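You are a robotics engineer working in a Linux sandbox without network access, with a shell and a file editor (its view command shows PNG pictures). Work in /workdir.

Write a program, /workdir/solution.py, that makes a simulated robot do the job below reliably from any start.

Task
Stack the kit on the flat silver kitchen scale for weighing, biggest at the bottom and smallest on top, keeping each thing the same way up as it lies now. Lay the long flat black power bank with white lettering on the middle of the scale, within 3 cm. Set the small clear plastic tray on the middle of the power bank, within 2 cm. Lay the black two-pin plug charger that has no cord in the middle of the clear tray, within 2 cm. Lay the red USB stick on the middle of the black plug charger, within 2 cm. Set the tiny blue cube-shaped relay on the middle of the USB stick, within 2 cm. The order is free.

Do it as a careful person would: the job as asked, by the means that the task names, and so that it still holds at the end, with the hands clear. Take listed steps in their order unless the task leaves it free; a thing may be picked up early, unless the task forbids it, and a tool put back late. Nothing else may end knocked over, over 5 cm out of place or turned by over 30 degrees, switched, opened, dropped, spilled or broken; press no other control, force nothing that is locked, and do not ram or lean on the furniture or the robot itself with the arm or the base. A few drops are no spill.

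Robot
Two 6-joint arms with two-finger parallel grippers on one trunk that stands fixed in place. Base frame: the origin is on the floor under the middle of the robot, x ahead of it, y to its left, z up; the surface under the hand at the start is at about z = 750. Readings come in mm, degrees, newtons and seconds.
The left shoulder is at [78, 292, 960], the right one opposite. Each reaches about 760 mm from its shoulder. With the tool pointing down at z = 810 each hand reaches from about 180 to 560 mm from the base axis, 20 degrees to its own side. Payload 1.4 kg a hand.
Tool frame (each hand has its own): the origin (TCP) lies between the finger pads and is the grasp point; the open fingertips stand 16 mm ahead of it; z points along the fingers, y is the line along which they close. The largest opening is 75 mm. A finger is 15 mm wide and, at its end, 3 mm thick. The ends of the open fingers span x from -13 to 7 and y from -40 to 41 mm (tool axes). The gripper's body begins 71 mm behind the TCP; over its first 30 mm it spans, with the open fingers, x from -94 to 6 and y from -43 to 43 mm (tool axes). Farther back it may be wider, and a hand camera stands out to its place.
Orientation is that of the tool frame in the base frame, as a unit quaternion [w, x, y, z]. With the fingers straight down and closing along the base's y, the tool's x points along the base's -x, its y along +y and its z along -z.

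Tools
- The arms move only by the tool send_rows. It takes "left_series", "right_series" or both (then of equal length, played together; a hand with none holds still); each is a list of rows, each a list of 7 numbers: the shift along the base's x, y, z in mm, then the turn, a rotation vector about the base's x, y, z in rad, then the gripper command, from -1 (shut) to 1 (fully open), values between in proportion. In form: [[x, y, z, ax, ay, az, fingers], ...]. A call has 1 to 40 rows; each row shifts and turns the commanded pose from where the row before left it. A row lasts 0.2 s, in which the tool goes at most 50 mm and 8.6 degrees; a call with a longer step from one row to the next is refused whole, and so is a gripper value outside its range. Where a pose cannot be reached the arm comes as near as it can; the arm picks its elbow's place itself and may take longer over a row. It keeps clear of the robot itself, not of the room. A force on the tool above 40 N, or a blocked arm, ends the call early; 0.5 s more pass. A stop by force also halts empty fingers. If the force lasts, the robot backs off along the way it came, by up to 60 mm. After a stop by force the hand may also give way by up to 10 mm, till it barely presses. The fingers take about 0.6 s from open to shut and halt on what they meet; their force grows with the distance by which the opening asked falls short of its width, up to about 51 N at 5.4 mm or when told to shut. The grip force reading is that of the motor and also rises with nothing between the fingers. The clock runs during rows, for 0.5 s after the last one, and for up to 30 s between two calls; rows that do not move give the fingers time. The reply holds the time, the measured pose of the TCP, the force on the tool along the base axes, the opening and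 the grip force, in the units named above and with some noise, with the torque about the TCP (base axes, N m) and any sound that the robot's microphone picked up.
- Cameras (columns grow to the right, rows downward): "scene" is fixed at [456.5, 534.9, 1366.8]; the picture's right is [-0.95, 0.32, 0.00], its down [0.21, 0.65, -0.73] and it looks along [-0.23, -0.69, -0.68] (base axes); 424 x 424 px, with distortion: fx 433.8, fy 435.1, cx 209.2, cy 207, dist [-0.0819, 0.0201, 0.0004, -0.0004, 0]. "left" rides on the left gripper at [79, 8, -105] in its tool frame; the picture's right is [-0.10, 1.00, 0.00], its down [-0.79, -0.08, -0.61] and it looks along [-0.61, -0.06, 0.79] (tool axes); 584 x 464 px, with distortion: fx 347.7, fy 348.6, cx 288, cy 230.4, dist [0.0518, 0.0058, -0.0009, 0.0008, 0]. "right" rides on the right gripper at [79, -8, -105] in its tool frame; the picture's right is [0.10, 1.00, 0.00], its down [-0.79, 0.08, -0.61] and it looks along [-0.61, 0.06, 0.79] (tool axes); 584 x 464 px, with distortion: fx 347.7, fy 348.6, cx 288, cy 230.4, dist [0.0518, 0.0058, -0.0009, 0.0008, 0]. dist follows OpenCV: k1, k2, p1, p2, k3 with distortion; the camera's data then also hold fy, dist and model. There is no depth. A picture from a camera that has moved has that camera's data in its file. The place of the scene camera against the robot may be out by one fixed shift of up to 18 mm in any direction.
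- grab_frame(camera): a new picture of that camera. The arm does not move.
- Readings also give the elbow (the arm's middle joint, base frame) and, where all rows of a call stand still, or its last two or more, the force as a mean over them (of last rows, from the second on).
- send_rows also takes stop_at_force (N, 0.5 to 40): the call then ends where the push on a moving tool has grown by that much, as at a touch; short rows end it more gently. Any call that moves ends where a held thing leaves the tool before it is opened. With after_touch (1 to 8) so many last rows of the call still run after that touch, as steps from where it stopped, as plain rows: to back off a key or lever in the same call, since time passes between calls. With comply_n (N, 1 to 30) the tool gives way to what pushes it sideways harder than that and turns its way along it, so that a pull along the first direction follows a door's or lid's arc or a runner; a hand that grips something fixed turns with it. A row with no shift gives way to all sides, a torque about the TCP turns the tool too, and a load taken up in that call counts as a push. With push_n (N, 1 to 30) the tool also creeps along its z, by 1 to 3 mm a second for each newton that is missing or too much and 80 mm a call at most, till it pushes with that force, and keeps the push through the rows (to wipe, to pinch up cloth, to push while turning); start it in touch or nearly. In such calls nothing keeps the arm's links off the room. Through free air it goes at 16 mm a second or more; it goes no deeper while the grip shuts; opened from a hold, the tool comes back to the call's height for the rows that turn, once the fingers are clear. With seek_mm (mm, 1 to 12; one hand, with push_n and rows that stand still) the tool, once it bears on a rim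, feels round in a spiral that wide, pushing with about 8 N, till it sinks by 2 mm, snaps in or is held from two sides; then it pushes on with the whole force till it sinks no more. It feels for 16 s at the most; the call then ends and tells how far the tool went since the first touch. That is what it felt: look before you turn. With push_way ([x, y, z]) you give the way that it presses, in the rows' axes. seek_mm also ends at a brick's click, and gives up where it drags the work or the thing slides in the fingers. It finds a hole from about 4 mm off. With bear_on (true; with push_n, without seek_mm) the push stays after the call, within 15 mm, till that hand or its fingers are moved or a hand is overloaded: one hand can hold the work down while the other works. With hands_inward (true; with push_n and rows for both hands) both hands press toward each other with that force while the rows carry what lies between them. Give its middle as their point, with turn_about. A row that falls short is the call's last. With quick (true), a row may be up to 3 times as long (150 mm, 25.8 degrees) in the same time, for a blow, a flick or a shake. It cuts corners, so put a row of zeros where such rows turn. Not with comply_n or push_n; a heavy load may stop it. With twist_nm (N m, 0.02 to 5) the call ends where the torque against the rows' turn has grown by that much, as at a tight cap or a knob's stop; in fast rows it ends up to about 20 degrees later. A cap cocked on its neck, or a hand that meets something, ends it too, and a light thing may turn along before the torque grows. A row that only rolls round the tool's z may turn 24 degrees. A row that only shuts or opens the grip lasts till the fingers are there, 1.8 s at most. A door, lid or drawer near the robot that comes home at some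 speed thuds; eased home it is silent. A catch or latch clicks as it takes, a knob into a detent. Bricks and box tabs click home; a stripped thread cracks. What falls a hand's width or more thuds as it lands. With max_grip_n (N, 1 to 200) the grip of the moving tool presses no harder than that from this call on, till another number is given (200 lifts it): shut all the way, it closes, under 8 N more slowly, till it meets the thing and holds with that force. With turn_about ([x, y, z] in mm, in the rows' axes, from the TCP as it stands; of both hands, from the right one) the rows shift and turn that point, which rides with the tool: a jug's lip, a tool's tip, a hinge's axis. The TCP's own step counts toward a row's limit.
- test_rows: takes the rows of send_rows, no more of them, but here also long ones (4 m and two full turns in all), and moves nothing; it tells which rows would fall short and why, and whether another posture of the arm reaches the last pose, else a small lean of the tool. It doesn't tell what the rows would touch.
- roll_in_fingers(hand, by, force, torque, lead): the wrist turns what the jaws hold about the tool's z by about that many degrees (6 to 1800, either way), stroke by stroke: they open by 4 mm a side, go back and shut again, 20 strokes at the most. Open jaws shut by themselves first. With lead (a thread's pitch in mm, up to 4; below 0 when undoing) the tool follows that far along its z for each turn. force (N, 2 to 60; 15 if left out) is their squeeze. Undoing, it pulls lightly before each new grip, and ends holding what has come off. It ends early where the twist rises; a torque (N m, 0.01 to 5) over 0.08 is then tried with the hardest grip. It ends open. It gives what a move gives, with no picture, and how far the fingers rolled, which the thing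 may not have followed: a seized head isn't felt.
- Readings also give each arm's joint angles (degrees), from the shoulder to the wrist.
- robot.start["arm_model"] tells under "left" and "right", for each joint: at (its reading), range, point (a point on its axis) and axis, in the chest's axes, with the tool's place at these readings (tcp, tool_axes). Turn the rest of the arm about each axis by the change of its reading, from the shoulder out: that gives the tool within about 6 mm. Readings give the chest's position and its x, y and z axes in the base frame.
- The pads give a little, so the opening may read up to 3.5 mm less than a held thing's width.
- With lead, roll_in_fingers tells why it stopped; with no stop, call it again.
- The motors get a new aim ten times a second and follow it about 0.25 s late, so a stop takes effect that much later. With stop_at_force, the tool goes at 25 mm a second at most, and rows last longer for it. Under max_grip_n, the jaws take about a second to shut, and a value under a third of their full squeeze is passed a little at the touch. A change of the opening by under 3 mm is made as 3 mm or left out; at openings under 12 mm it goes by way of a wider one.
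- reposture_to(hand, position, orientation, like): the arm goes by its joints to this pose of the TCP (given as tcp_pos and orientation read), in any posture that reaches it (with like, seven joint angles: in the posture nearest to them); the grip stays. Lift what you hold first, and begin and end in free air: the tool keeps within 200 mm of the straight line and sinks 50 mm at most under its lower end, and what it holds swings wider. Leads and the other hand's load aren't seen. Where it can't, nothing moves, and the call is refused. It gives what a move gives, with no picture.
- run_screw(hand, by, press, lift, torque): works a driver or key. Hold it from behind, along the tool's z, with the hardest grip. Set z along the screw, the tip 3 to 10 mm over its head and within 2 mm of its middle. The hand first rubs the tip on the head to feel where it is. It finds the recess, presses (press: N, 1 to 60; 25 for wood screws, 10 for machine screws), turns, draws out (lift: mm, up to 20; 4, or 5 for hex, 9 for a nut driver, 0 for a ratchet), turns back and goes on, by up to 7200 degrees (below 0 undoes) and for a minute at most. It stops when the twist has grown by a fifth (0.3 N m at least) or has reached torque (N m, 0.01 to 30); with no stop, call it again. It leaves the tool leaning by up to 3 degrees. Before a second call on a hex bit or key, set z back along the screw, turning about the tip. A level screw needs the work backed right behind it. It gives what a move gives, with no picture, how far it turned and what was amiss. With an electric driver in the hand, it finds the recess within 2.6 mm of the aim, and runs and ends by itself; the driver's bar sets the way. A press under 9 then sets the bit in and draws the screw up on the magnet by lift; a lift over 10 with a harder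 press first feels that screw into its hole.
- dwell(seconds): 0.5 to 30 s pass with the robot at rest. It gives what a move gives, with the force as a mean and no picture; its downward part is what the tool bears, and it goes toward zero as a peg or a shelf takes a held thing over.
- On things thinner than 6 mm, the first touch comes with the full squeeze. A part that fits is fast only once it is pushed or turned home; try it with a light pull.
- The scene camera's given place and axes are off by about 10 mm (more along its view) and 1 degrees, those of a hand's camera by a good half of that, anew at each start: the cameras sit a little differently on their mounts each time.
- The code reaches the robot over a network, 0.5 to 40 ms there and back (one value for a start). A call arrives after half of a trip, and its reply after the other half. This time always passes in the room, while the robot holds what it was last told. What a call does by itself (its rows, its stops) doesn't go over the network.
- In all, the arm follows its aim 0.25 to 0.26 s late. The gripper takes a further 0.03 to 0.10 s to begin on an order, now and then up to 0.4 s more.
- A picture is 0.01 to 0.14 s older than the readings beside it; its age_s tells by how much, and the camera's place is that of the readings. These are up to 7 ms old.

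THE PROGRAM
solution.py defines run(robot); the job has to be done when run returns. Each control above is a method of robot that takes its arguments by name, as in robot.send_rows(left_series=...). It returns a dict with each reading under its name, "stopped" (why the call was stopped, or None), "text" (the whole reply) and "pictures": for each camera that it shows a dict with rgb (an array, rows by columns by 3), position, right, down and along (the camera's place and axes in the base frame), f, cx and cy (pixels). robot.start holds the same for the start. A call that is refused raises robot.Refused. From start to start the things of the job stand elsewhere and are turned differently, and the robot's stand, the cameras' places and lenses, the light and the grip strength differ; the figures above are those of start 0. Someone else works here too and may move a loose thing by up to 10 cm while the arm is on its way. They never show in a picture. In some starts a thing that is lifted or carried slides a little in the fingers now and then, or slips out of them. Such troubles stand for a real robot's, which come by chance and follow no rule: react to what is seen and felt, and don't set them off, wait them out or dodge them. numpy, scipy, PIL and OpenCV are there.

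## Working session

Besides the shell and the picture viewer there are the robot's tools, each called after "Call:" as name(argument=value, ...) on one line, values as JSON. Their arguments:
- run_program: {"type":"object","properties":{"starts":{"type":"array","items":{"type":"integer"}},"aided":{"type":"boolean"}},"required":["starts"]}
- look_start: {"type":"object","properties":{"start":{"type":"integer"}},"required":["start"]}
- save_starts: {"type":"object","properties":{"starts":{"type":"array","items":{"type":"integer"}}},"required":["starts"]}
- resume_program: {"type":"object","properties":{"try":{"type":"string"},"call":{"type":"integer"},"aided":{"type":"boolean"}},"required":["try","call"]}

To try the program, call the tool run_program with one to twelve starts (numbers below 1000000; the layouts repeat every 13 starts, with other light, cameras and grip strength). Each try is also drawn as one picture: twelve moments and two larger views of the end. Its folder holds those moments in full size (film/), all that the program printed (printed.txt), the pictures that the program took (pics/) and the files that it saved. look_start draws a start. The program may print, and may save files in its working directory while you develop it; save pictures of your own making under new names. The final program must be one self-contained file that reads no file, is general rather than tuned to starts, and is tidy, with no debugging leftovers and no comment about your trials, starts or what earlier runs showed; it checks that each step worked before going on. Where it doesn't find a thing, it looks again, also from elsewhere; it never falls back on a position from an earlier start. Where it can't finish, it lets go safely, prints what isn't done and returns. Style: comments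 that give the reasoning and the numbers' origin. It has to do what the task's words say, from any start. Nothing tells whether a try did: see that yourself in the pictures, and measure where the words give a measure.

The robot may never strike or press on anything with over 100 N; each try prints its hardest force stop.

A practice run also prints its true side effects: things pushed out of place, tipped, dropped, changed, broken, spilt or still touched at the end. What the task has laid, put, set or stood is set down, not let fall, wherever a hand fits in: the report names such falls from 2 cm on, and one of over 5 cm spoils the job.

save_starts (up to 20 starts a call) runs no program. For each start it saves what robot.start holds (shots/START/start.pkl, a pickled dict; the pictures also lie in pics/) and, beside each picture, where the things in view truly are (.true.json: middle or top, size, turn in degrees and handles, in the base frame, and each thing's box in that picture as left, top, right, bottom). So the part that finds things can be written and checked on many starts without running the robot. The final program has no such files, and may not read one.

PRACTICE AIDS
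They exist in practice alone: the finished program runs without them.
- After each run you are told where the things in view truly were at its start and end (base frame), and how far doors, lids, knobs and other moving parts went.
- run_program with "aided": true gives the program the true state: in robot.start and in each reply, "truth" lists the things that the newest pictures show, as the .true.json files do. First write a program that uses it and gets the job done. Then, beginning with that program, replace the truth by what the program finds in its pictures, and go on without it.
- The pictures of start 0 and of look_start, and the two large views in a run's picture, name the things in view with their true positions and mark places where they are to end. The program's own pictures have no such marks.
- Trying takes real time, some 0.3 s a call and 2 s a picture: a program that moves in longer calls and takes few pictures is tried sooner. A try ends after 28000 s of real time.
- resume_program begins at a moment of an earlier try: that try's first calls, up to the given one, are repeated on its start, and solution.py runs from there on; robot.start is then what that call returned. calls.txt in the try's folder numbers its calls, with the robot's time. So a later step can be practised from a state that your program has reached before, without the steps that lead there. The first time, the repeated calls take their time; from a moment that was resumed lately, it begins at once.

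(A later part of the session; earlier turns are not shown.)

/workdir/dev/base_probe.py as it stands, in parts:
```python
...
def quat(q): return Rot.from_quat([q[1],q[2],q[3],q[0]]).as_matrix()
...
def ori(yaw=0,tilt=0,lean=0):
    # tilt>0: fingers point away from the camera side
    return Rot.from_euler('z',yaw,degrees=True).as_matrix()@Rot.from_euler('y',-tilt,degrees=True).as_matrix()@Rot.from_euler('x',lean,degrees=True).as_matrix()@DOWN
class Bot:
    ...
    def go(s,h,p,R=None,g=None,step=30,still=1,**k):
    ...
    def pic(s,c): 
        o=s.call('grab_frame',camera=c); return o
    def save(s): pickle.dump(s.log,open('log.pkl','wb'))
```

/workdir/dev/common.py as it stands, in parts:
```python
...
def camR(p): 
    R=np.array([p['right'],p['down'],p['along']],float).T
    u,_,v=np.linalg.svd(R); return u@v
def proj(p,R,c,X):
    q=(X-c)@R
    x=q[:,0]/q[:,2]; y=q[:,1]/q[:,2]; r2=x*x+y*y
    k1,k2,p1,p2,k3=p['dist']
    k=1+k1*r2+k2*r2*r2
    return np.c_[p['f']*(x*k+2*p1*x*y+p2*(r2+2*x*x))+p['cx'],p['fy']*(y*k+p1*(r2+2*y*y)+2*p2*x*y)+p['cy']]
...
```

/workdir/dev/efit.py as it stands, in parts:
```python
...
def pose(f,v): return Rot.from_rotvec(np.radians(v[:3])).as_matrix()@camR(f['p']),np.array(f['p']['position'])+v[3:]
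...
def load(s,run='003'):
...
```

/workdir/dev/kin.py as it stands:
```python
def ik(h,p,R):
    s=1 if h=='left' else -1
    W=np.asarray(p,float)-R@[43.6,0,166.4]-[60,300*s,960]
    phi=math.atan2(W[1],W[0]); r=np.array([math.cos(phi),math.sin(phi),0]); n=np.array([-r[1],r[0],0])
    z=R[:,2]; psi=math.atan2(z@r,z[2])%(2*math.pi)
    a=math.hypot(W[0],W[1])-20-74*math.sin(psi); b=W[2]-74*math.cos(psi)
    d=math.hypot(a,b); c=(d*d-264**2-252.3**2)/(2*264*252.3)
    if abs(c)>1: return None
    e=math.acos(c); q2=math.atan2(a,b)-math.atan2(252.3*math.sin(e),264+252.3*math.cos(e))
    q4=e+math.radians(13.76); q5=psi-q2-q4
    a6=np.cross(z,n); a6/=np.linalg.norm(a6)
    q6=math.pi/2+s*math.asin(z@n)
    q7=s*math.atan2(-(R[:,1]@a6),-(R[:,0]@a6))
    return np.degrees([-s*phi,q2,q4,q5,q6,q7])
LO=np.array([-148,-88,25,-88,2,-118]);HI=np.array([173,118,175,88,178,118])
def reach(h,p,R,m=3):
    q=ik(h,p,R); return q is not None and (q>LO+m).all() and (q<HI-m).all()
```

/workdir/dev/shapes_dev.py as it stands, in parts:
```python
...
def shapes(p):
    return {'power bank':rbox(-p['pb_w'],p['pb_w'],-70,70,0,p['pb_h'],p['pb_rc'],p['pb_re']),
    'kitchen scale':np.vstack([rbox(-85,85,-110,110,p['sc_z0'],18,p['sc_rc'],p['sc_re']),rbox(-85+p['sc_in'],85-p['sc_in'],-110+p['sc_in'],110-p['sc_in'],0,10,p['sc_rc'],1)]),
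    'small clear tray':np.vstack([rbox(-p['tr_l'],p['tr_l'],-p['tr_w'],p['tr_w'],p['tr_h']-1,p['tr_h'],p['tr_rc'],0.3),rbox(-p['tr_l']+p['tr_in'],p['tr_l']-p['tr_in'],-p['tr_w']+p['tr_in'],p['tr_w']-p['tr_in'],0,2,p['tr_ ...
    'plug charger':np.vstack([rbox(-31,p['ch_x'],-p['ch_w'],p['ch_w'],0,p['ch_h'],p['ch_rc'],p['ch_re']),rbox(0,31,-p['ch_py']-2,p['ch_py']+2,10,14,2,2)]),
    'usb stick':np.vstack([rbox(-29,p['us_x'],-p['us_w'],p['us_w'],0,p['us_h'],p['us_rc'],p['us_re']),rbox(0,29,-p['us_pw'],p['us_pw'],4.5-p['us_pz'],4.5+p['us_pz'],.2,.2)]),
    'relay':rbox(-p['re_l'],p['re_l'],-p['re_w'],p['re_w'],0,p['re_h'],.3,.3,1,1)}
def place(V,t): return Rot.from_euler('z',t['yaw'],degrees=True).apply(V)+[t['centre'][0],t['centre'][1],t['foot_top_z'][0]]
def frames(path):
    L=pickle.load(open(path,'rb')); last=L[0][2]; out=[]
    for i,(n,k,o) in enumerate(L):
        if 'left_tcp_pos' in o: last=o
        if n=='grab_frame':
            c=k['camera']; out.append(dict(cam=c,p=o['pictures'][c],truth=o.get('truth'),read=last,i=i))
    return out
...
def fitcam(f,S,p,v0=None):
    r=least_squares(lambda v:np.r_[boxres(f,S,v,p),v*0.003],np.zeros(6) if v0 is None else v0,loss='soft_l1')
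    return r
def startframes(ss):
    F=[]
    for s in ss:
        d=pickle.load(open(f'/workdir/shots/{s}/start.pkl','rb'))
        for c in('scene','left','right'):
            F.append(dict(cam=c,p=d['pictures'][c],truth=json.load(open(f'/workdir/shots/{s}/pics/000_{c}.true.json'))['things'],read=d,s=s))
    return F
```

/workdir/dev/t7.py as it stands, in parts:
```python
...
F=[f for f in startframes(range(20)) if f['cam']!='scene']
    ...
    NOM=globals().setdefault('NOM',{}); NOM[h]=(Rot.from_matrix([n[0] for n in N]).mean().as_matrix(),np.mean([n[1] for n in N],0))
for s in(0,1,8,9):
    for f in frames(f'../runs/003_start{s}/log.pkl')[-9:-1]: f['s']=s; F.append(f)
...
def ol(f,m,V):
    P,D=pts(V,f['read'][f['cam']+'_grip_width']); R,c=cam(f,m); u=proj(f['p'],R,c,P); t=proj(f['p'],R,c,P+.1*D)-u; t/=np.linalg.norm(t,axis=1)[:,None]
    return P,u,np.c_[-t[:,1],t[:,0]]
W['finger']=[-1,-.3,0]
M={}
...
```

```bash
cd /workdir/dev; sed -i 's/return P,u,np.c_\[-t\[:,1\],t\[:,0\]\]/return P,u,np.c_[t[:,1],-t[:,0]]/; s/def cam(f,m): R,c=NOM\[f\[.cam.\]\];/def cam(f,m): R,c=OWN[f["s"],f["cam"]];/' t7.py; sed -i 's/^for s in(0,1,8,9):/OWN={(f["s"],f["cam"]):nominal(f) for f in F}\nfor s in(0,1,8,9):/' t7.py; cat >> t7.py <<'E'
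o=[]
for f in (F[0],F[3],F[16],F[-3]):
    a=cv2.resize((255*(f['p']['rgb'][150:]/255.)**.5).astype(np.uint8),None,fx=1.4,fy=1.4)
    for u in ol(f,M[f['s'],f['cam']],V)[1]: cv2.circle(a,(int(u[0]*1.4+.7),int((u[1]-150)*1.4+.7)),1,(0,255,0),-1)
    o.append(a)
cv2.imwrite('../view/a.png',np.vstack([np.hstack(o[:2]),np.hstack(o[2:])])[:,:,::-1])
E
python3 t7.py | tail -21
```

```text
8 1.1892076805867875 2.907141628642397
5 0.3005189938511411 1.1592452194536529
3 0.20694539951621566 1.0362470130024328
2 0.16038547629869587 1.0465524434127789
2 0.14690886704955408 1.0970765198458858
[[  8.58  22.5  -61.53]
 [ 10.3   22.48 -54.41]
 [  9.55   6.66 -14.5 ]
 [  8.35   2.58  14.3 ]
 [  7.13   0.2   15.07]
 [ -4.34  -0.06  13.8 ]
 [-48.32   1.23 -39.01]]
[-0.07 -0.    0.02  0.25 -0.11 -0.44] [0.32 0.25 0.23 5.04 3.21 5.46]
(0, 'left') [ 0.11 -0.2   0.1  -1.3  -1.67  7.55] [ 0.19 -0.24  0.27 -4.1  -2.02  8.69]
(0, 'right') [ 0.3   0.2   0.16  1.81  3.47 -4.7 ] [ 0.39  0.15 -0.19  1.23  3.18 -1.38]
(1, 'left') [ -0.52  -0.36   0.16 -13.47   3.24   7.79] [ -0.46  -0.17  -0.29 -14.71   2.2    7.29]
(1, 'right') [ 0.49 -0.4  -0.46 -4.42 -2.61 -1.14] [ 0.08 -0.45 -0.26 -5.61 -2.2   2.44]
(8, 'left') [-0.24  0.23 -0.02 -2.96  1.45 -3.63] [-0.08  0.5   0.09 -8.26  1.72 -3.33]
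(8, 'right') [-0.06 -0.42 -0.45 -1.37  0.71 -6.86] [-0.38 -0.44 -0.16 -1.97  0.23 -5.02]
(9, 'left') [-0.66  0.2   0.27  3.92  3.83  4.53] [-0.53 -0.13 -0.41  2.39  1.75  4.22]
(9, 'right') [ 0.27  0.06  0.17  6.17 -4.95 -8.  ] [ 0.16 -0.06 -0.24  4.31 -5.18 -4.3 ]
```

View /workdir/view/a.png

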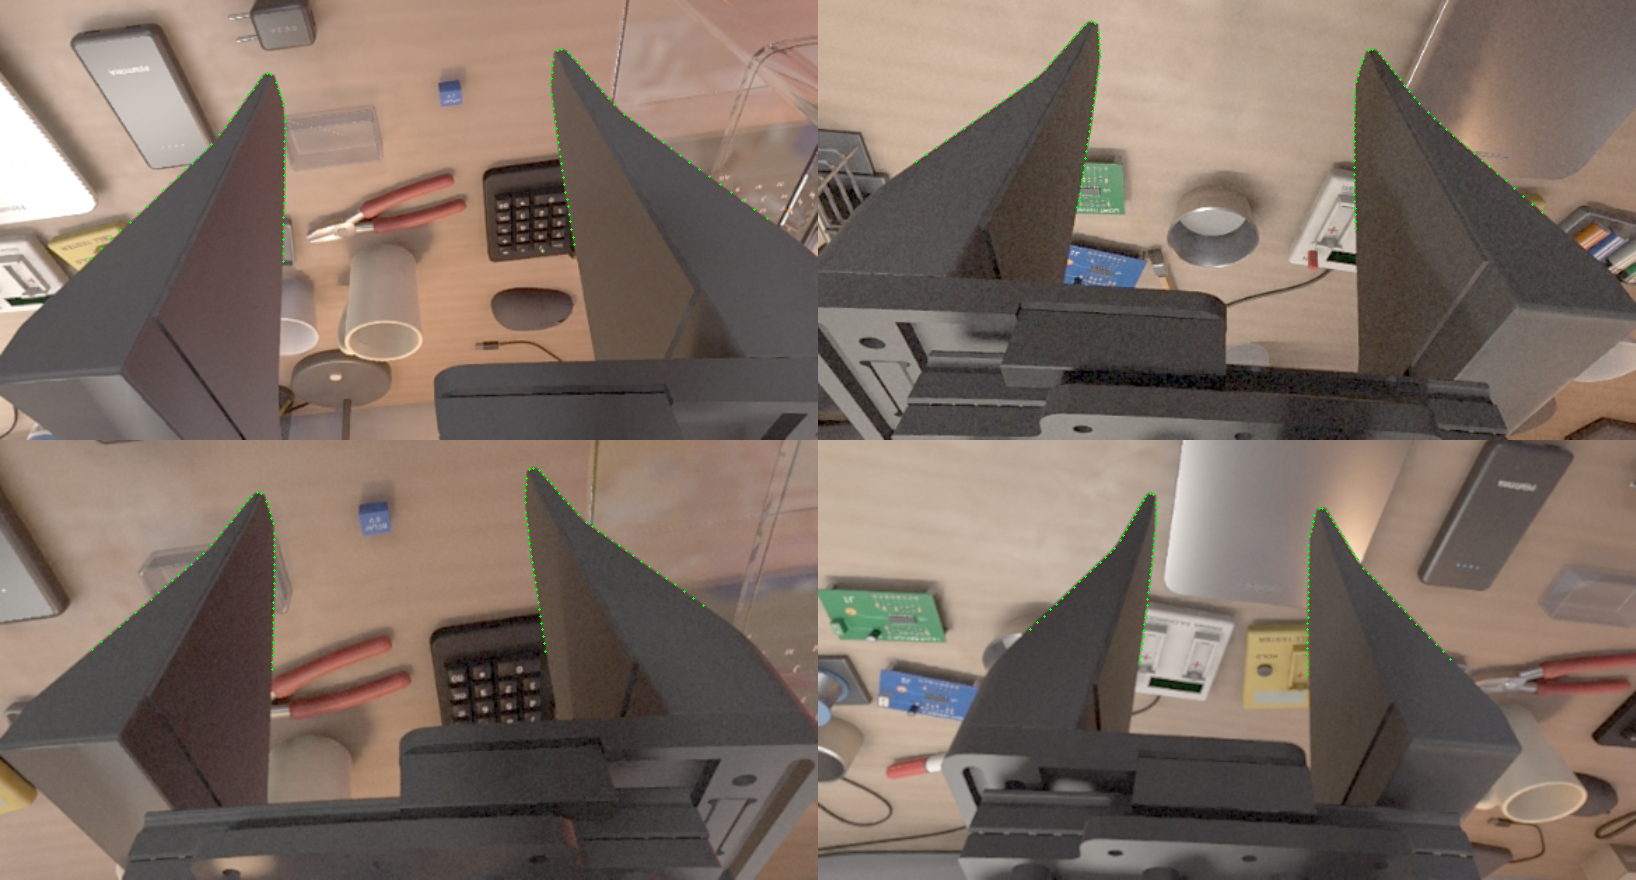

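```bash
cd /workdir/dev; cat > t8.py <<'E'
from efit import *
import math
exec(open('kin.py').read())
for s in(0,1,8,9):
  L=pickle.load(open(f'../runs/003_start{s}/log.pkl','rb'))
  for h in('left','right'):
    o=L[0][2]; p=np.array(o[h+'_tcp_pos']); R=quat(o[h+'_orientation']); D=[]
    for n,k,o in L[1:]:
        if n=='reposture_to' and k['hand']==h: p=np.array(k['position'],float); R=quat(k['orientation'])
        if n=='send_rows' and h+'_series' in k:
            qs=[ik(h,p,R)]
            for r in k[h+'_series']:
                if any(r[:6]): p=p+r[:3]; R=Rot.from_rotvec(r[3:6]).as_matrix()@R; qs.append(ik(h,p,R))
            if len(qs)<2 or any(q is None for q in qs): continue
            q=ik(h,o[h+'_tcp_pos'],quat(o[h+'_orientation']))
            D.append((q-qs[-1],qs[-1]-qs[-2]))
    E=np.array([d[0] for d in D]); V=np.array([d[1] for d in D])
    print(s,h,' | '.join('%.2f/%.2f %.2f/%.2f'%(E[V[:,j]>1,j].mean(),E[V[:,j]>1,j].std(),E[V[:,j]<-1,j].mean(),E[V[:,j]<-1,j].std()) for j in range(6)))
E
python3 t8.py 2>/dev/null
cat > t9.py <<'E'
from efit import *
F=pickle.load(open('cal2.pkl','rb'))[0]
SF=startframes([0,2,4,14,7,8]); p=pickle.load(open('shape_p.pkl','rb')); S=shapes(p); o=[]
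for f in SF:
    if f['cam']!='left': continue
    v=fitcam(f,S,p).x; a=cv2.resize((255*(f['p']['rgb']/255.)**.7).astype(np.uint8),None,fx=2,fy=2,interpolation=cv2.INTER_CUBIC)
    t=[t for t in f['truth'] if t['name']=='wide clear box'][0]
    for z in(0,200):
        X=place(np.array([[x,y,z] for x in np.arange(-131,132,6) for y in(-75,75)]+[[x,y,z] for y in np.arange(-75,76,6) for x in(-131,131)]),t); R,c=pose(f,v)
        q=(X-c)@R; X=X[(abs(q[:,:2])<1.1*q[:,2:]).all(1)]
        for u in proj(f['p'],R,c,X): cv2.circle(a,(int(u[0]*2+1),int(u[1]*2+1)),1,(0,255,255*(z>0)),-1)
    o.append(a[:720,600:])
cv2.imwrite('../view/a.png',np.vstack([np.hstack(o[:3]),np.hstack(o[3:])])[:,:,::-1])
E
python3 t9.py
```

```text
0 left -0.20/0.19 0.18/0.18 | -0.87/0.38 0.36/0.37 | -0.43/0.27 0.63/0.43 | -0.07/0.28 0.76/0.19 | -0.29/0.09 0.51/0.16 | -0.31/0.22 0.24/0.19
0 right -0.22/0.22 0.22/0.21 | -0.34/0.23 0.87/0.27 | -0.50/0.26 0.27/0.41 | -0.44/0.34 0.19/0.29 | -0.39/0.19 0.28/0.07 | -0.29/0.17 0.33/0.26
1 left -0.35/0.26 -0.18/0.48 | -0.78/0.37 0.36/0.48 | 0.11/0.43 1.04/0.47 | -0.48/0.31 0.00/0.17 | -0.37/0.17 0.45/0.04 | -0.55/0.32 -0.05/0.44
1 right -0.33/0.24 0.27/0.23 | -0.44/0.40 0.61/0.22 | -0.46/0.30 0.36/0.55 | -0.25/0.37 0.40/0.32 | -0.41/0.14 0.38/0.14 | -0.39/0.26 0.37/0.22
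8 left -0.20/0.17 0.20/0.22 | -0.79/0.32 0.46/0.29 | 0.10/0.33 0.84/0.42 | -0.56/0.72 -0.06/0.24 | -0.34/0.10 0.22/0.20 | -0.13/0.19 0.25/0.22
8 right -0.15/0.28 0.20/0.27 | -0.59/0.25 0.73/0.25 | -0.13/0.33 0.71/0.39 | -0.59/0.33 -0.15/0.29 | -0.36/0.19 0.23/0.16 | -0.38/0.29 0.14/0.31
9 left -0.15/0.11 0.24/0.20 | -1.12/0.29 0.42/0.27 | 0.16/0.36 1.10/0.39 | -0.46/0.26 0.09/0.30 | -0.30/0.16 0.34/0.15 | -0.15/0.21 0.51/0.19
9 right -0.18/0.17 0.23/0.26 | -0.49/0.29 0.61/0.32 | -0.39/0.54 0.29/0.79 | -0.43/0.20 0.39/0.44 | -0.22/0.15 0.53/0.15 | -0.45/0.21 0.26/0.28
```

View /workdir/view/a.png

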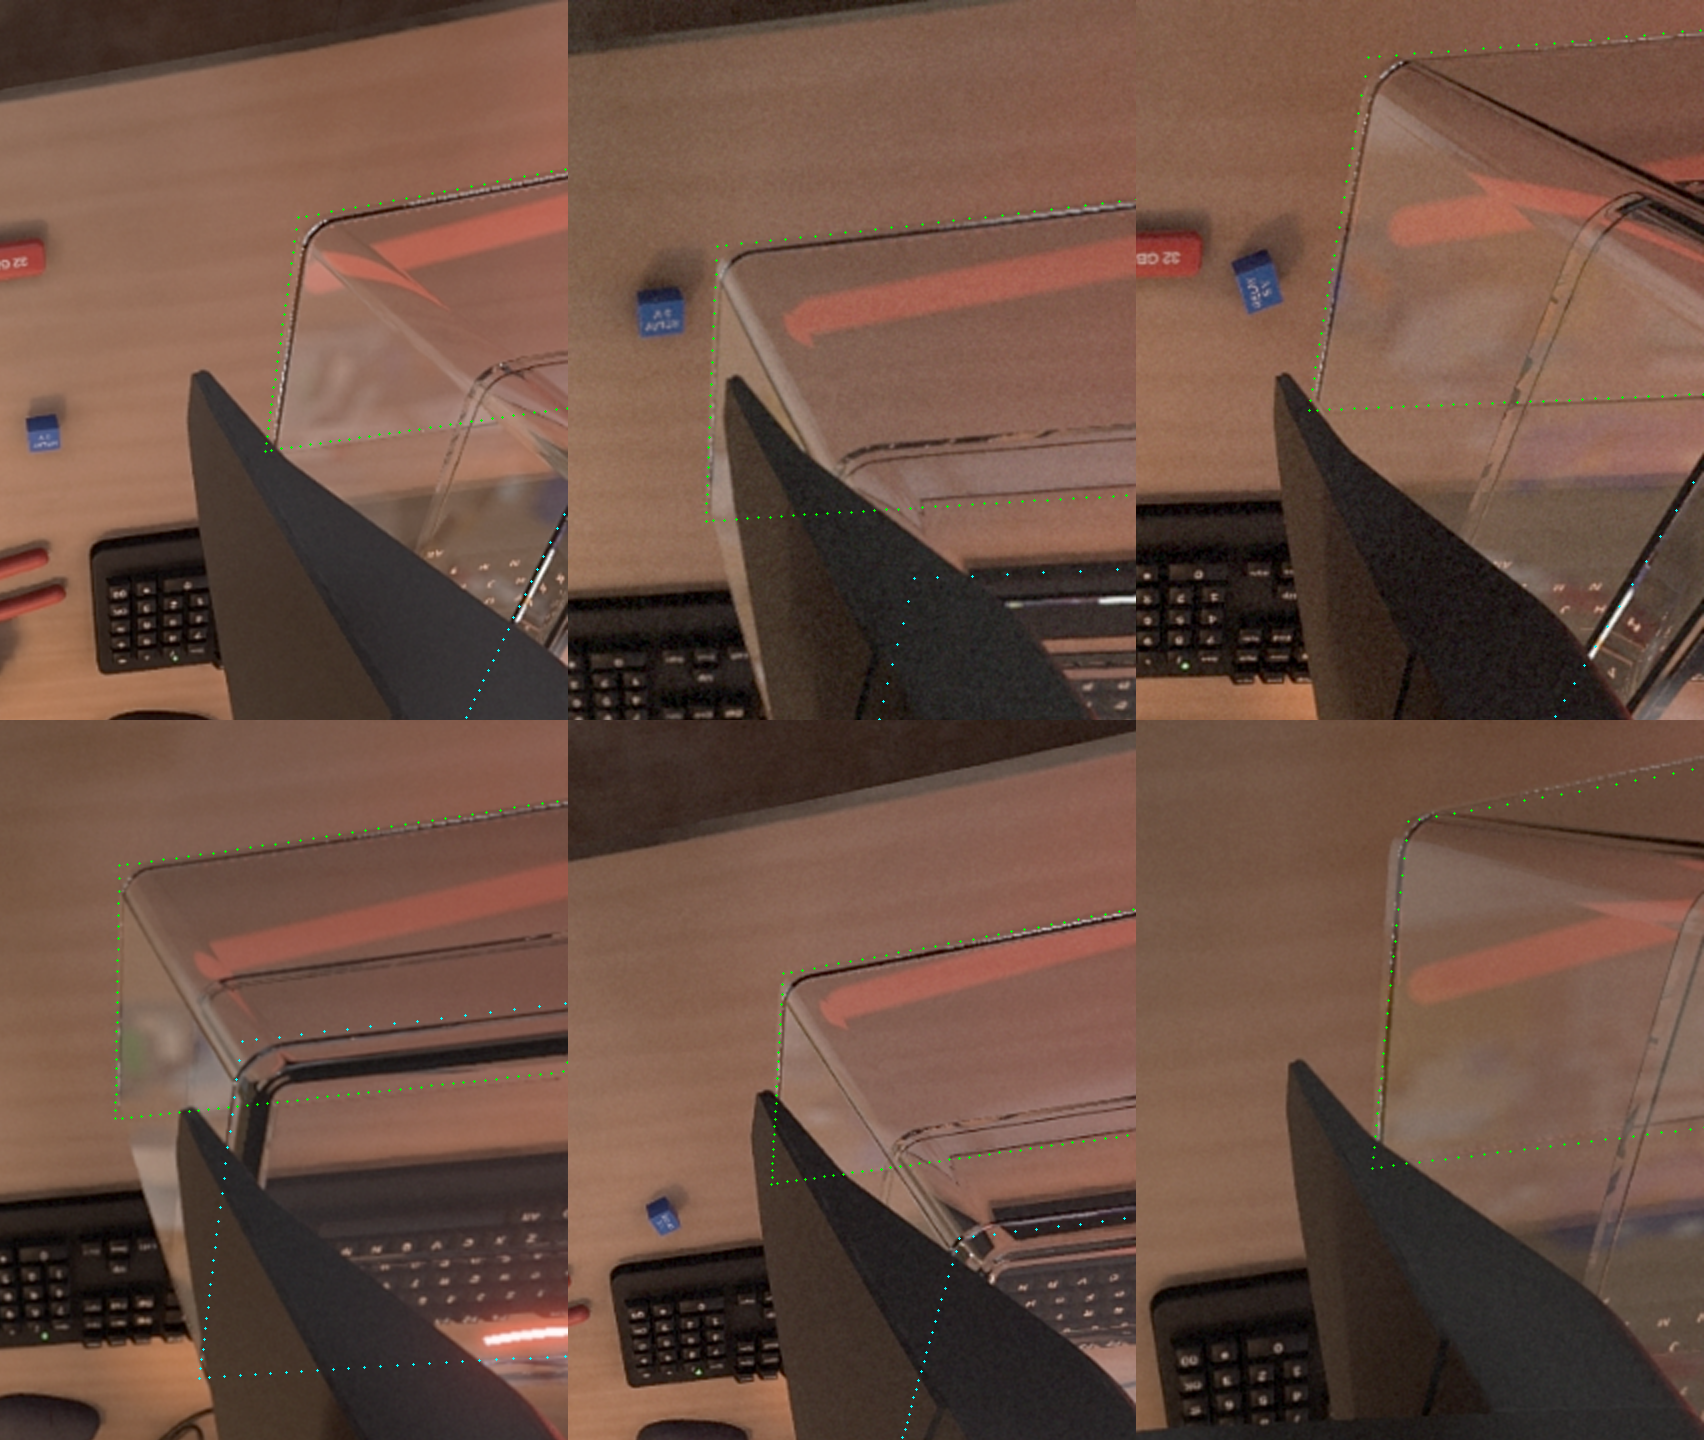

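```bash
cd /workdir; cat dev/base_probe.py dev/kin.py | sed "s/^        print(h,'cmd'.*/        pass/" > solution.py; cat >> solution.py <<'E'
def run(robot):
    b=Bot(robot)
    try:
        b.go('left',[330,120,1000],ori(0,0))
        b.go('right',[330,-300,1000],ori(0,10))
        b.go('right',[330,-200,1000],ori(90,50))
        b.go('left',[350,150,880],ori(0,0)); b.pic('right'); b.pic('scene')
        b.go('left',[350,150,880],ori(-80,0)); b.pic('right'); b.pic('scene')
        b.go('left',[350,150,880],ori(-80,0),-1,still=5); b.pic('right'); b.pic('scene')
        b.go('left',[350,150,880],ori(0,0),-1,still=5); b.pic('right'); b.pic('scene')
        b.go('left',[330,120,1000],ori(0,0))
        b.go('right',[330,-100,1050],ori(40,50)); b.pic('right')
        b.go('right',[330,-250,1050],ori(10,50)); b.pic('right')
        b.go('left',[330,250,1050],ori(-10,50)); b.pic('left')
    finally: b.save()
E
```

```text
(no output)
```

Call:
run_program(starts=[1])

```text
start 1: the program ran to its end; ended at 26 s after 22 calls; force stops 0; side effects: none; picture: runs/004_start1/film.png
truly, at the start (base frame, mm): power bank middle [380.0, 60.0, 758.0], turned -90.0 degrees; kitchen scale middle [380.0, -120.0, 759.0], turned -90.0 degrees; small clear tray middle [440.0, 200.0, 762.0], turned -90.0 degrees; plug charger middle [320.0, 180.0, 762.0], turned -90.0 degrees; usb stick middle [300.0, 290.0, 754.0], turned -90.0 degrees; relay middle [410.0, 310.0, 758.0], turned -90.0 degrees; kitchen scale tare button middle [294.0, -175.0, 769.0], slid to -0.0 (shut 0.0, open 2.0); wide clear box lid middle [375.0, 581.0, 928.0], turned -89.0 degrees; keypad double zero key middle [544.0, 352.0, 770.0], slid to -0.0 (shut 0.0, open 3.0); keypad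 dot key middle [544.0, 371.0, 770.0], slid to -0.0 (shut 0.0, open 3.0); keypad zero key middle [544.0, 400.0, 770.0], slid to -0.0 (shut 0.0, open 3.0); keypad ok key middle [563.0, 353.0, 770.0], slid to -0.0 (shut 0.0, open 3.0); wide clear box middle [375.0, 581.0, 850.0], turned -89.0 degrees; keypad three key middle [563.0, 372.0, 770.0], slid to -0.0 (shut 0.0, open 3.0); keypad two key middle [563.0, 391.0, 770.0], slid to -0.0 (shut 0.0, open 3.0); pliers middle [550.0, 225.0, 758.0], turned -76.0 degrees
truly, at the end (base frame, mm): power bank middle [380.0, 60.0, 758.0], turned -90.0 degrees; kitchen scale middle [380.0, -120.0, 759.0], turned -90.0 degrees; small clear tray middle [440.0, 200.0, 762.0], turned -90.0 degrees; plug charger middle [320.0, 180.0, 762.0], turned -90.0 degrees; usb stick middle [300.0, 290.0, 754.0], turned -90.0 degrees; relay middle [410.0, 310.0, 758.0], turned -90.0 degrees; kitchen scale tare button middle [294.0, -175.0, 769.0], slid to -0.0 (shut 0.0, open 2.0); pliers middle [550.0, 225.0, 758.0], turned -76.0 degrees; keypad double zero key middle [544.0, 352.0, 770.0], slid to -0.0 (shut 0.0, open 3.0); cell charger middle [575.0, -185.0, 764.0], turned -95.0 degrees; charger switch middle [610.0, -222.0, 774.0], turned to -0.0 degrees (shut 0.0, open 40.0); test button middle [577.0, -89.0, 769.0], slid to -0.0 (shut 0.0, open 3.0); wide clear box middle [375.0, 581.0, 850.0], turned -89.0 degrees; rechargeable cell middle [587.0, 99.0, 761.0], turned -97.0 degrees; mug middle [660.0, 200.0, 797.0], turned -50.0 degrees; rechargeable cell middle [575.0, 76.0, 761.0], turned -104.0 degrees
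truly, parts that move: kitchen scale tare button slides from 0 (shut) to 2 (open) mm: -0 at the start, -0 to -0 on the way, -0 at the end; keypad double zero key slides from 0 (shut) to 3 (open) mm: -0 at the start, -0 to -0 on the way, -0 at the end; keypad dot key slides from 0 (shut) to 3 (open) mm: -0 at the start, -0 to -0 on the way, -0 at the end; keypad zero key slides from 0 (shut) to 3 (open) mm: -0 at the start, -0 to -0 on the way, -0 at the end; keypad ok key slides from 0 (shut) to 3 (open) mm: -0 at the start, -0 to -0 on the way, -0 at the end; keypad three key slides from 0 (shut) to 3 (open) mm: -0 at the start, -0 to -0 on the way, -0 at the end; keypad two key slides from 0 (shut) to 3 (open) mm: -0 at the start, -0 to -0 on the way, -0 at the end; test button slides from 0 (shut) to 3 (open) mm: -0 at the start, -0 to -0 on the way, -0 at the end
```

```bash
cd /workdir/dev; cat > t10.py <<'E'
from efit import *
import glob
F=frames(sorted(glob.glob('../runs/*_start1/log.pkl'))[-1]); _,th,_=pickle.load(open('cal2.pkl','rb'))
G=[f for f in F if f['cam']!='scene']; o=[]
for i,f in enumerate(G):
    a=(255*(f['p']['rgb']/255.)**.45).astype(np.uint8)
    if i<4:
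        R=quat(f['read']['left_orientation']); t=np.array(f['read']['left_tcp_pos'])
        if i in(0,3): g=np.array([[x,0,z] for x in range(-150,151,25) for z in range(-275,26,25)])
        else: g=np.array([[-44,y,z] for y in range(-100,101,25) for z in range(-275,26,25)])
        a=a.copy()
        for u,x in zip(proj(f['p'],camR(f['p']),np.array(f['p']['position']),g@R.T+t),g): cv2.circle(a,(int(u[0]),int(u[1])),1,(255,0,0) if (x[2]==0 or x[0]==0==i%3 or (x[1]==0 and i%3)) else (0,255,0),-1)
    o.append(a[::-1,::-1])
cv2.imwrite('../view/a.png',np.vstack([np.hstack([o[0],o[1],o[2]]),np.hstack([o[4],o[5],o[6]])])[:,:,::-1])
E
python3 t10.py
```

```text
(no output)
```

View /workdir/view/a.png

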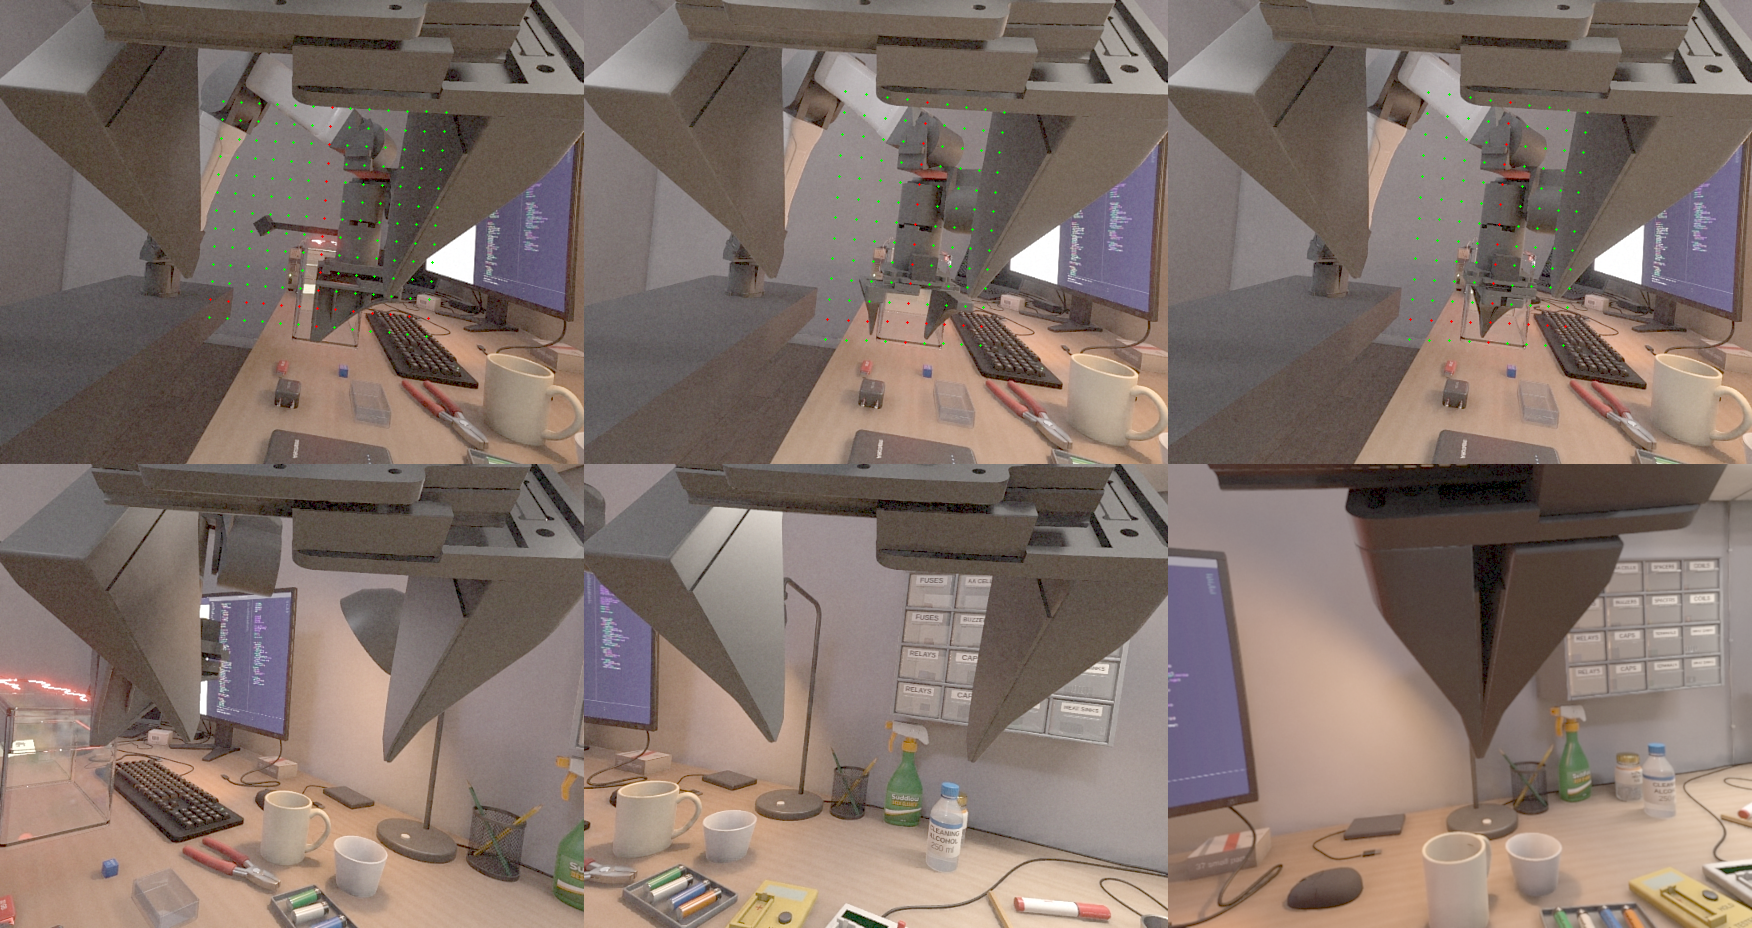

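```bash
cd /workdir; python3 - <<'E'
import cv2,numpy as np
a=cv2.imread('view/a.png')
cv2.imwrite('view/b.png',np.hstack([cv2.resize(a[90:360,230:450],None,fx=3,fy=3,interpolation=cv2.INTER_CUBIC),cv2.resize(a[90:360,820:1010],None,fx=3,fy=3,interpolation=cv2.INTER_CUBIC)]))
E
```

```text
(no output)
```

View /workdir/view/b.png

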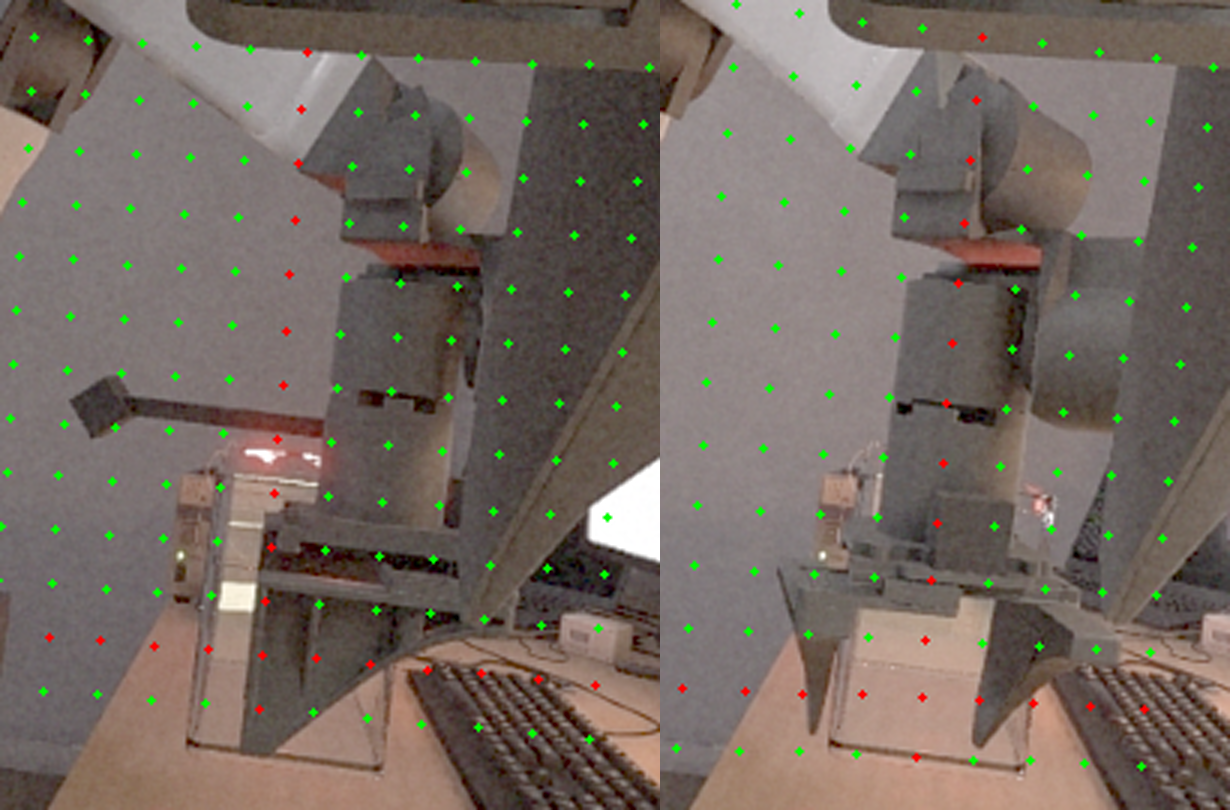

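```bash
mkdir -p /workdir/src; cd /workdir/src; cat > 00_head.py <<'E'
"""Stack the kit on the kitchen scale: power bank, clear tray, charger, USB stick, relay.

The arms' readings are off by millimetres and degrees, so the program fits the outlines of the
things, and of its own fingers, in every picture. One filter holds the things' places together
with the errors of both arms and of all cameras. Things are stacked from the bottom up. What no
single arm can bring to the scale is passed on by way of a free spot on the desk.

Lengths are in mm. Angles are in degrees unless they are rotation vectors. Poses are 4 x 4 matrices.
"""
import itertools
import math
from dataclasses import dataclass

import cv2
import numpy as np

DESK = 750.0
HANDS = ("left", "right")


class Trouble(Exception):
    """A step did not work; the text says which."""


# ---------------------------------------------------------------- poses

def pose(shift=(0, 0, 0), turn=(0, 0, 0)):
    """The pose with this place and this rotation vector (degrees)."""
    T = np.eye(4)
    T[:3, :3] = cv2.Rodrigues(np.radians(np.asarray(turn, float)))[0]
    T[:3, 3] = shift
    return T


def turn_between(A, B):
    """The rotation vector (degrees, outer axes) that turns pose A to pose B."""
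    return np.degrees(cv2.Rodrigues(B[:3, :3] @ A[:3, :3].T)[0].ravel())


def nudged(T, change):
    """T turned about its own origin by change[:3] and shifted by change[3:], in the outer axes."""
    out = pose(turn=change[:3]) @ T
    out[:3, 3] = T[:3, 3] + change[3:]
    return out


def shifted(T, shift):
    return pose(shift) @ T


def raised(T, height):
    return shifted(T, (0, 0, height))


def apply(T, points):
    return np.asarray(points) @ T[:3, :3].T + T[:3, 3]


def yaw_of(T):
    return math.degrees(math.atan2(T[1, 0], T[0, 0]))


def level_pose(x, y, z, yaw):
    return pose((x, y, z), (0, 0, yaw))


def hand_turn(yaw, tilt=0.0, lean=0.0):
    """Fingers down with the camera behind them, looking along yaw. A tilt swings the fingertips
    forward, away from the camera; a lean swings them to the left."""
    return (pose(turn=(0, 0, yaw)) @ pose(turn=(lean, 0, 0)) @ pose(turn=(0, -tilt, 0))
            @ np.diag([-1.0, 1.0, -1.0, 1.0]))


inverse = np.linalg.inv


E
cat > 10_kin.py <<'E'
# ---------------------------------------------------------------- the arms' geometry

# From robot.start["arm_model"]: each of the six joints as its place in the link before it and its
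# axis. Angles count from an arm that stands straight up, alike for both arms.
ARM_FOOT = {"left": (60.0, 300.0, 960.0), "right": (60.0, -300.0, 960.0)}
LINKS = (((0, 0, 0), 2), ((20, 0, 0), 1), ((0, 0, 264), 1), ((-60, 0, 245), 1), ((0, 0, 74), 0),
         ((0, 0, 0), 2))
WRIST_TO_TCP = (43.6, 0.0, 166.4)
# The joints' ranges, less a few degrees for corrections. The elbow is straight at 13.8 degrees.
JOINT_LOW = np.array([-120, -80, 30, -84, -80, -114])
JOINT_HIGH = np.array([120, 112, 168, 84, 80, 114])


def link_poses(hand, joints):
    """The poses of the six joints and, last, of the tool."""
    T, out = pose(ARM_FOOT[hand]), []
    for (shift, axis), angle in zip(LINKS, joints):
        T = T @ pose(shift, np.eye(3)[axis] * angle)
        out.append(T)
    return out + [T @ pose(WRIST_TO_TCP)]


def joints_for(hand, T):
    """The joint angles for a tool pose, elbow up. Beyond reach, the elbow comes out straight."""
    wrist = T[:3, 3] - T[:3, :3] @ WRIST_TO_TCP - ARM_FOOT[hand]
    swing = math.atan2(wrist[1], wrist[0])
    outward = np.array([math.cos(swing), math.sin(swing), 0.0])
    across = np.array([-outward[1], outward[0], 0.0])
    x_axis, y_axis, z_axis = T[:3, :3].T
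    pitch = math.atan2(z_axis @ outward, z_axis[2]) % (2 * math.pi)
    upper, fore, crank = 264.0, math.hypot(60, 245), math.atan2(60, 245)
    far = wrist @ outward - 20 - 74 * math.sin(pitch)
    high = wrist[2] - 74 * math.cos(pitch)
    bend = math.acos(np.clip((far ** 2 + high ** 2 - upper ** 2 - fore ** 2) / (2 * upper * fore), -1, 1))
    shoulder = math.atan2(far, high) - math.atan2(fore * math.sin(bend), upper + fore * math.cos(bend))
    hinge = outward * math.cos(pitch) - np.array([0, 0, math.sin(pitch)])
    return np.degrees([swing, shoulder, bend + crank, pitch - shoulder - bend - crank,
                       -math.asin(z_axis @ across), math.atan2(-(y_axis @ hinge), x_axis @ hinge)])


def within_range(joints):
    return bool(np.all((joints >= JOINT_LOW) & (joints <= JOINT_HIGH)))


def read_pose(reply, hand):
    w, *v = reply[hand + "_orientation"]
    size = np.linalg.norm(v)
    return pose(reply[hand + "_tcp_pos"], np.array(v) / size * math.degrees(2 * math.atan2(size, w)))


E
cat > 50_arm.py <<'E'
# ---------------------------------------------------------------- moving an arm

FULL_OPEN = 75.0
# How far friction leaves each joint behind its command, degrees (measured).
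FRICTION = np.array([0.22, 0.58, 0.42, 0.30, 0.35, 0.28])


class Arm:
    """Drives one arm by its read joint angles and makes up for the friction in them."""

    def __init__(self, robot, hand):
        self.robot, self.hand = robot, hand
        self.reply = robot.start
        self.opening = FULL_OPEN
        self.command = self.joints
        self.way = np.zeros(6)      # the direction in which each joint went last
        self.droop = np.zeros(6)    # what each joint needs on top of its friction, learnt on the way

    @property
    def joints(self):
        return joints_for(self.hand, read_pose(self.reply, self.hand))

    @property
    def width(self):
        return self.reply[self.hand + "_grip_width"]

    def _send(self, commands, still, **options):
        """Send joint commands as rows, then some rows at rest."""
        grip = 2 * self.opening / FULL_OPEN - 1
        poses = [link_poses(self.hand, q)[-1] for q in [self.command, *commands]]
        rows = [[*(B - A)[:3, 3], *np.radians(turn_between(A, B)), grip] for A, B in zip(poses, poses[1:])]
        rows = np.array(rows + [[0] * 6 + [grip]] * still, float).tolist()
        for first in range(0, len(rows), 40):
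            self.reply = self.robot.send_rows(**{self.hand + "_series": rows[first:first + 40]}, **options)
            why = self.reply["stopped"] or ("out of reach" in self.reply["text"] and "out of reach")
            if why:
                self.command, self.way = self.joints, np.zeros(6)
                raise Trouble(f"the {self.hand} arm stopped: {why}")
        if commands:
            self.command = commands[-1]

    def follow(self, path, speed):
        """Go through these joint angles, easing in and out, at no more than speed mm a row."""
        path = np.array([self.joints, *path])
        poses = [link_poses(self.hand, q)[-1] for q in path]
        # One degree of turn counts as 5 mm, so that 35 mm a row stay under the 8.6 degrees allowed.
        legs = [max(np.linalg.norm((B - A)[:3, 3]), 5 * np.linalg.norm(turn_between(A, B)), 1e-3)
                for A, B in zip(poses, poses[1:])]
        along = np.r_[0, np.cumsum(legs)]
        count = max(2, math.ceil(along[-1] / speed) + 2)
        pace = np.minimum(np.minimum(np.arange(count) + 1, count - np.arange(count)) / 3, 1)
        stations = np.r_[0, np.cumsum(pace)] / pace.sum() * along[-1]
        wanted = np.array([np.interp(stations, along, path[:, j]) for j in range(6)]).T
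        commands, lead = [], self.command - path[0]
        for before, q in zip(wanted, wanted[1:]):
            # A joint that goes on as before keeps the lead it has; one that turns back needs the
            # lead on its other side.
            turned = (np.abs(q - before) > 0.02) & (np.sign(q - before) != self.way)
            self.way = np.where(turned, np.sign(q - before), self.way)
            aim = np.where(turned, self.droop + FRICTION * self.way, lead)
            lead = aim
            commands.append(q + lead)
        self._send(commands, 1)
        went = np.abs(wanted[-1] - wanted[-3]) > 0.3
        self.droop += 0.4 * went * (self.command - self.joints - FRICTION * self.way - self.droop)

    def set_opening(self, opening, force=200):
        self.opening = float(np.clip(opening, 0, FULL_OPEN))
        self._send([], 3, max_grip_n=force)


E
cat > /workdir/dev/logwrap.py <<'E'


# ---- development only
import pickle as _pickle, time as _time, traceback as _tb
_run = run
class _Log:
    def __init__(s, r):
        s._r = r; s.start = r.start; s.Refused = r.Refused; s.log = [('start', {}, r.start)]
    def __getattr__(s, n):
        def f(**k):
            o = getattr(s._r, n)(**k)
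            c = dict(o)
            if n == 'grab_frame':
                c['pictures'] = {a: {**p, 'rgb': cv2.imencode('.png', p['rgb'])[1]} for a, p in o['pictures'].items()}
            s.log.append((n, k, c)); return o
        return f
def run(robot):
    global _LOG
    _LOG = L = _Log(robot); t = _time.process_time()
    try: _run(L)
    finally:
        _pickle.dump(L.log, open('log.pkl', 'wb'))
        _pickle.dump(globals().get('_NOTES'), open('notes.pkl', 'wb'))
E
cat > /workdir/dev/survey_probe.py <<'E'
PARK={'left':(210,360,1030,0,10),'right':(210,-400,1030,0,10)}
SURVEY={'left':[(310,370,995,15,0),(340,200,990,-15,0),(380,200,990,-70,10),(380,130,990,55,10)],
'right':[(320,-330,990,0,0),(350,-130,990,20,5),(390,-150,990,80,10),(370,-100,990,-55,10)]}
def run(robot):
    A={h:Arm(robot,h) for h in HANDS}
    def go(h,s):
        q=joints_for(h,shifted(hand_turn(*s[3:]),s[:3])); a=A[h]; q0=a.joints
        a.follow([q0+(q-q0)*t for t in np.linspace(.1,1,10)],30)
    for h in HANDS:
        T=read_pose(robot.start,h)
        if T[2,3]<990:
            q=joints_for(h,shifted(hand_turn(0,15),(T[0,3],T[1,3],1000))); q0=A[h].joints; A[h].follow([q0+(q-q0)*t for t in np.linspace(.1,1,10)],30)
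        go(h,PARK[h])
    robot.grab_frame(camera='scene')
    for h in HANDS:
        for s in SURVEY[h]: go(h,s); robot.grab_frame(camera=h)
        go(h,PARK[h])
E
cd /workdir; cat src/00_head.py src/10_kin.py src/50_arm.py dev/survey_probe.py dev/logwrap.py > solution.py; python3 - <<'E'
import sys; sys.path.insert(0,'/workdir')
from solution import *
np.set_printoptions(precision=1,suppress=True)
for h in HANDS:
    for s in SURVEY[h]+[PARK[h]]:
        T=shifted(hand_turn(*s[3:]),s[:3]); q=joints_for(h,T); print(h,s,q,within_range(q),abs(link_poses(h,q)[-1]-T).max()<1e-6)
E
```

```text
left (310, 370, 995, 15, 0) [15.5  6.8 93.9 79.3 -0.   0.5] True True
left (340, 200, 990, -15, 0) [-19.1  15.2  85.1  79.8  -0.   -4.1] True True
left (380, 200, 990, -70, 10) [-19.2  14.1  85.4  74.2   7.7  50.4] True True
left (380, 130, 990, 55, 10) [-25.8  20.3  77.1  80.9  -9.9 -80.6] True True
left (210, 360, 1030, 0, 10) [ 20.1 -22.2 109.8  83.    3.4  19.8] True True
right (320, -330, 990, 0, 0) [-5.6  7.2 94.7 78.2 -0.  -5.6] True True
right (350, -130, 990, 20, 5) [29.6 19.3 79.  76.8  0.8  9.5] True True
right (390, -150, 990, 80, 10) [ 26.2  20.4  77.   76.6  -8.1 -53.3] True True
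right (370, -100, 990, -55, 10) [30.7 21.9 75.  82.4 10.  85.6] True True
right (210, -400, 1030, 0, 10) [-31.4 -18.3 107.4  82.4  -5.2 -31. ] True True
```

Call:
save_starts(starts=[20,21,22,23,24,25,26,27,28,29,30,31,32,33,34,35,36,37,38,39])

```text
shots/20: start.pkl, pics/000_scene.true.json, pics/000_right.true.json, pics/000_left.true.json
shots/21: start.pkl, pics/000_scene.true.json, pics/000_right.true.json, pics/000_left.true.json
shots/22: start.pkl, pics/000_scene.true.json, pics/000_right.true.json, pics/000_left.true.json
shots/23: start.pkl, pics/000_scene.true.json, pics/000_right.true.json, pics/000_left.true.json
shots/24: start.pkl, pics/000_scene.true.json, pics/000_right.true.json, pics/000_left.true.json
shots/25: start.pkl, pics/000_scene.true.json, pics/000_right.true.json, pics/000_left.true.json
shots/26: start.pkl, pics/000_scene.true.json, pics/000_right.true.json, pics/000_left.true.json
shots/27: start.pkl, pics/000_scene.true.json, pics/000_right.true.json, pics/000_left.true.json
shots/28: start.pkl, pics/000_scene.true.json, pics/000_right.true.json, pics/000_left.true.json
shots/29: start.pkl, pics/000_scene.true.json, pics/000_right.true.json, pics/000_left.true.json
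shots/30: start.pkl, pics/000_scene.true.json, pics/000_right.true.json, pics/000_left.true.json
shots/31: start.pkl, pics/000_scene.true.json, pics/000_right.true.json, pics/000_left.true.json
shots/32: start.pkl, pics/000_scene.true.json, pics/000_right.true.json, pics/000_left.true.json
shots/33: start.pkl, pics/000_scene.true.json, pics/000_right.true.json, pics/000_left.true.json
shots/34: start.pkl, pics/000_scene.true.json, pics/000_right.true.json, pics/000_left.true.json
shots/35: start.pkl, pics/000_scene.true.json, pics/000_right.true.json, pics/000_left.true.json
shots/36: start.pkl, pics/000_scene.true.json, pics/000_right.true.json, pics/000_left.true.json
shots/37: start.pkl, pics/000_scene.true.json, pics/000_right.true.json, pics/000_left.true.json
shots/38: start.pkl, pics/000_scene.true.json, pics/000_right.true.json, pics/000_left.true.json
shots/39: start.pkl, pics/000_scene.true.json, pics/000_right.true.json, pics/000_left.true.json
```

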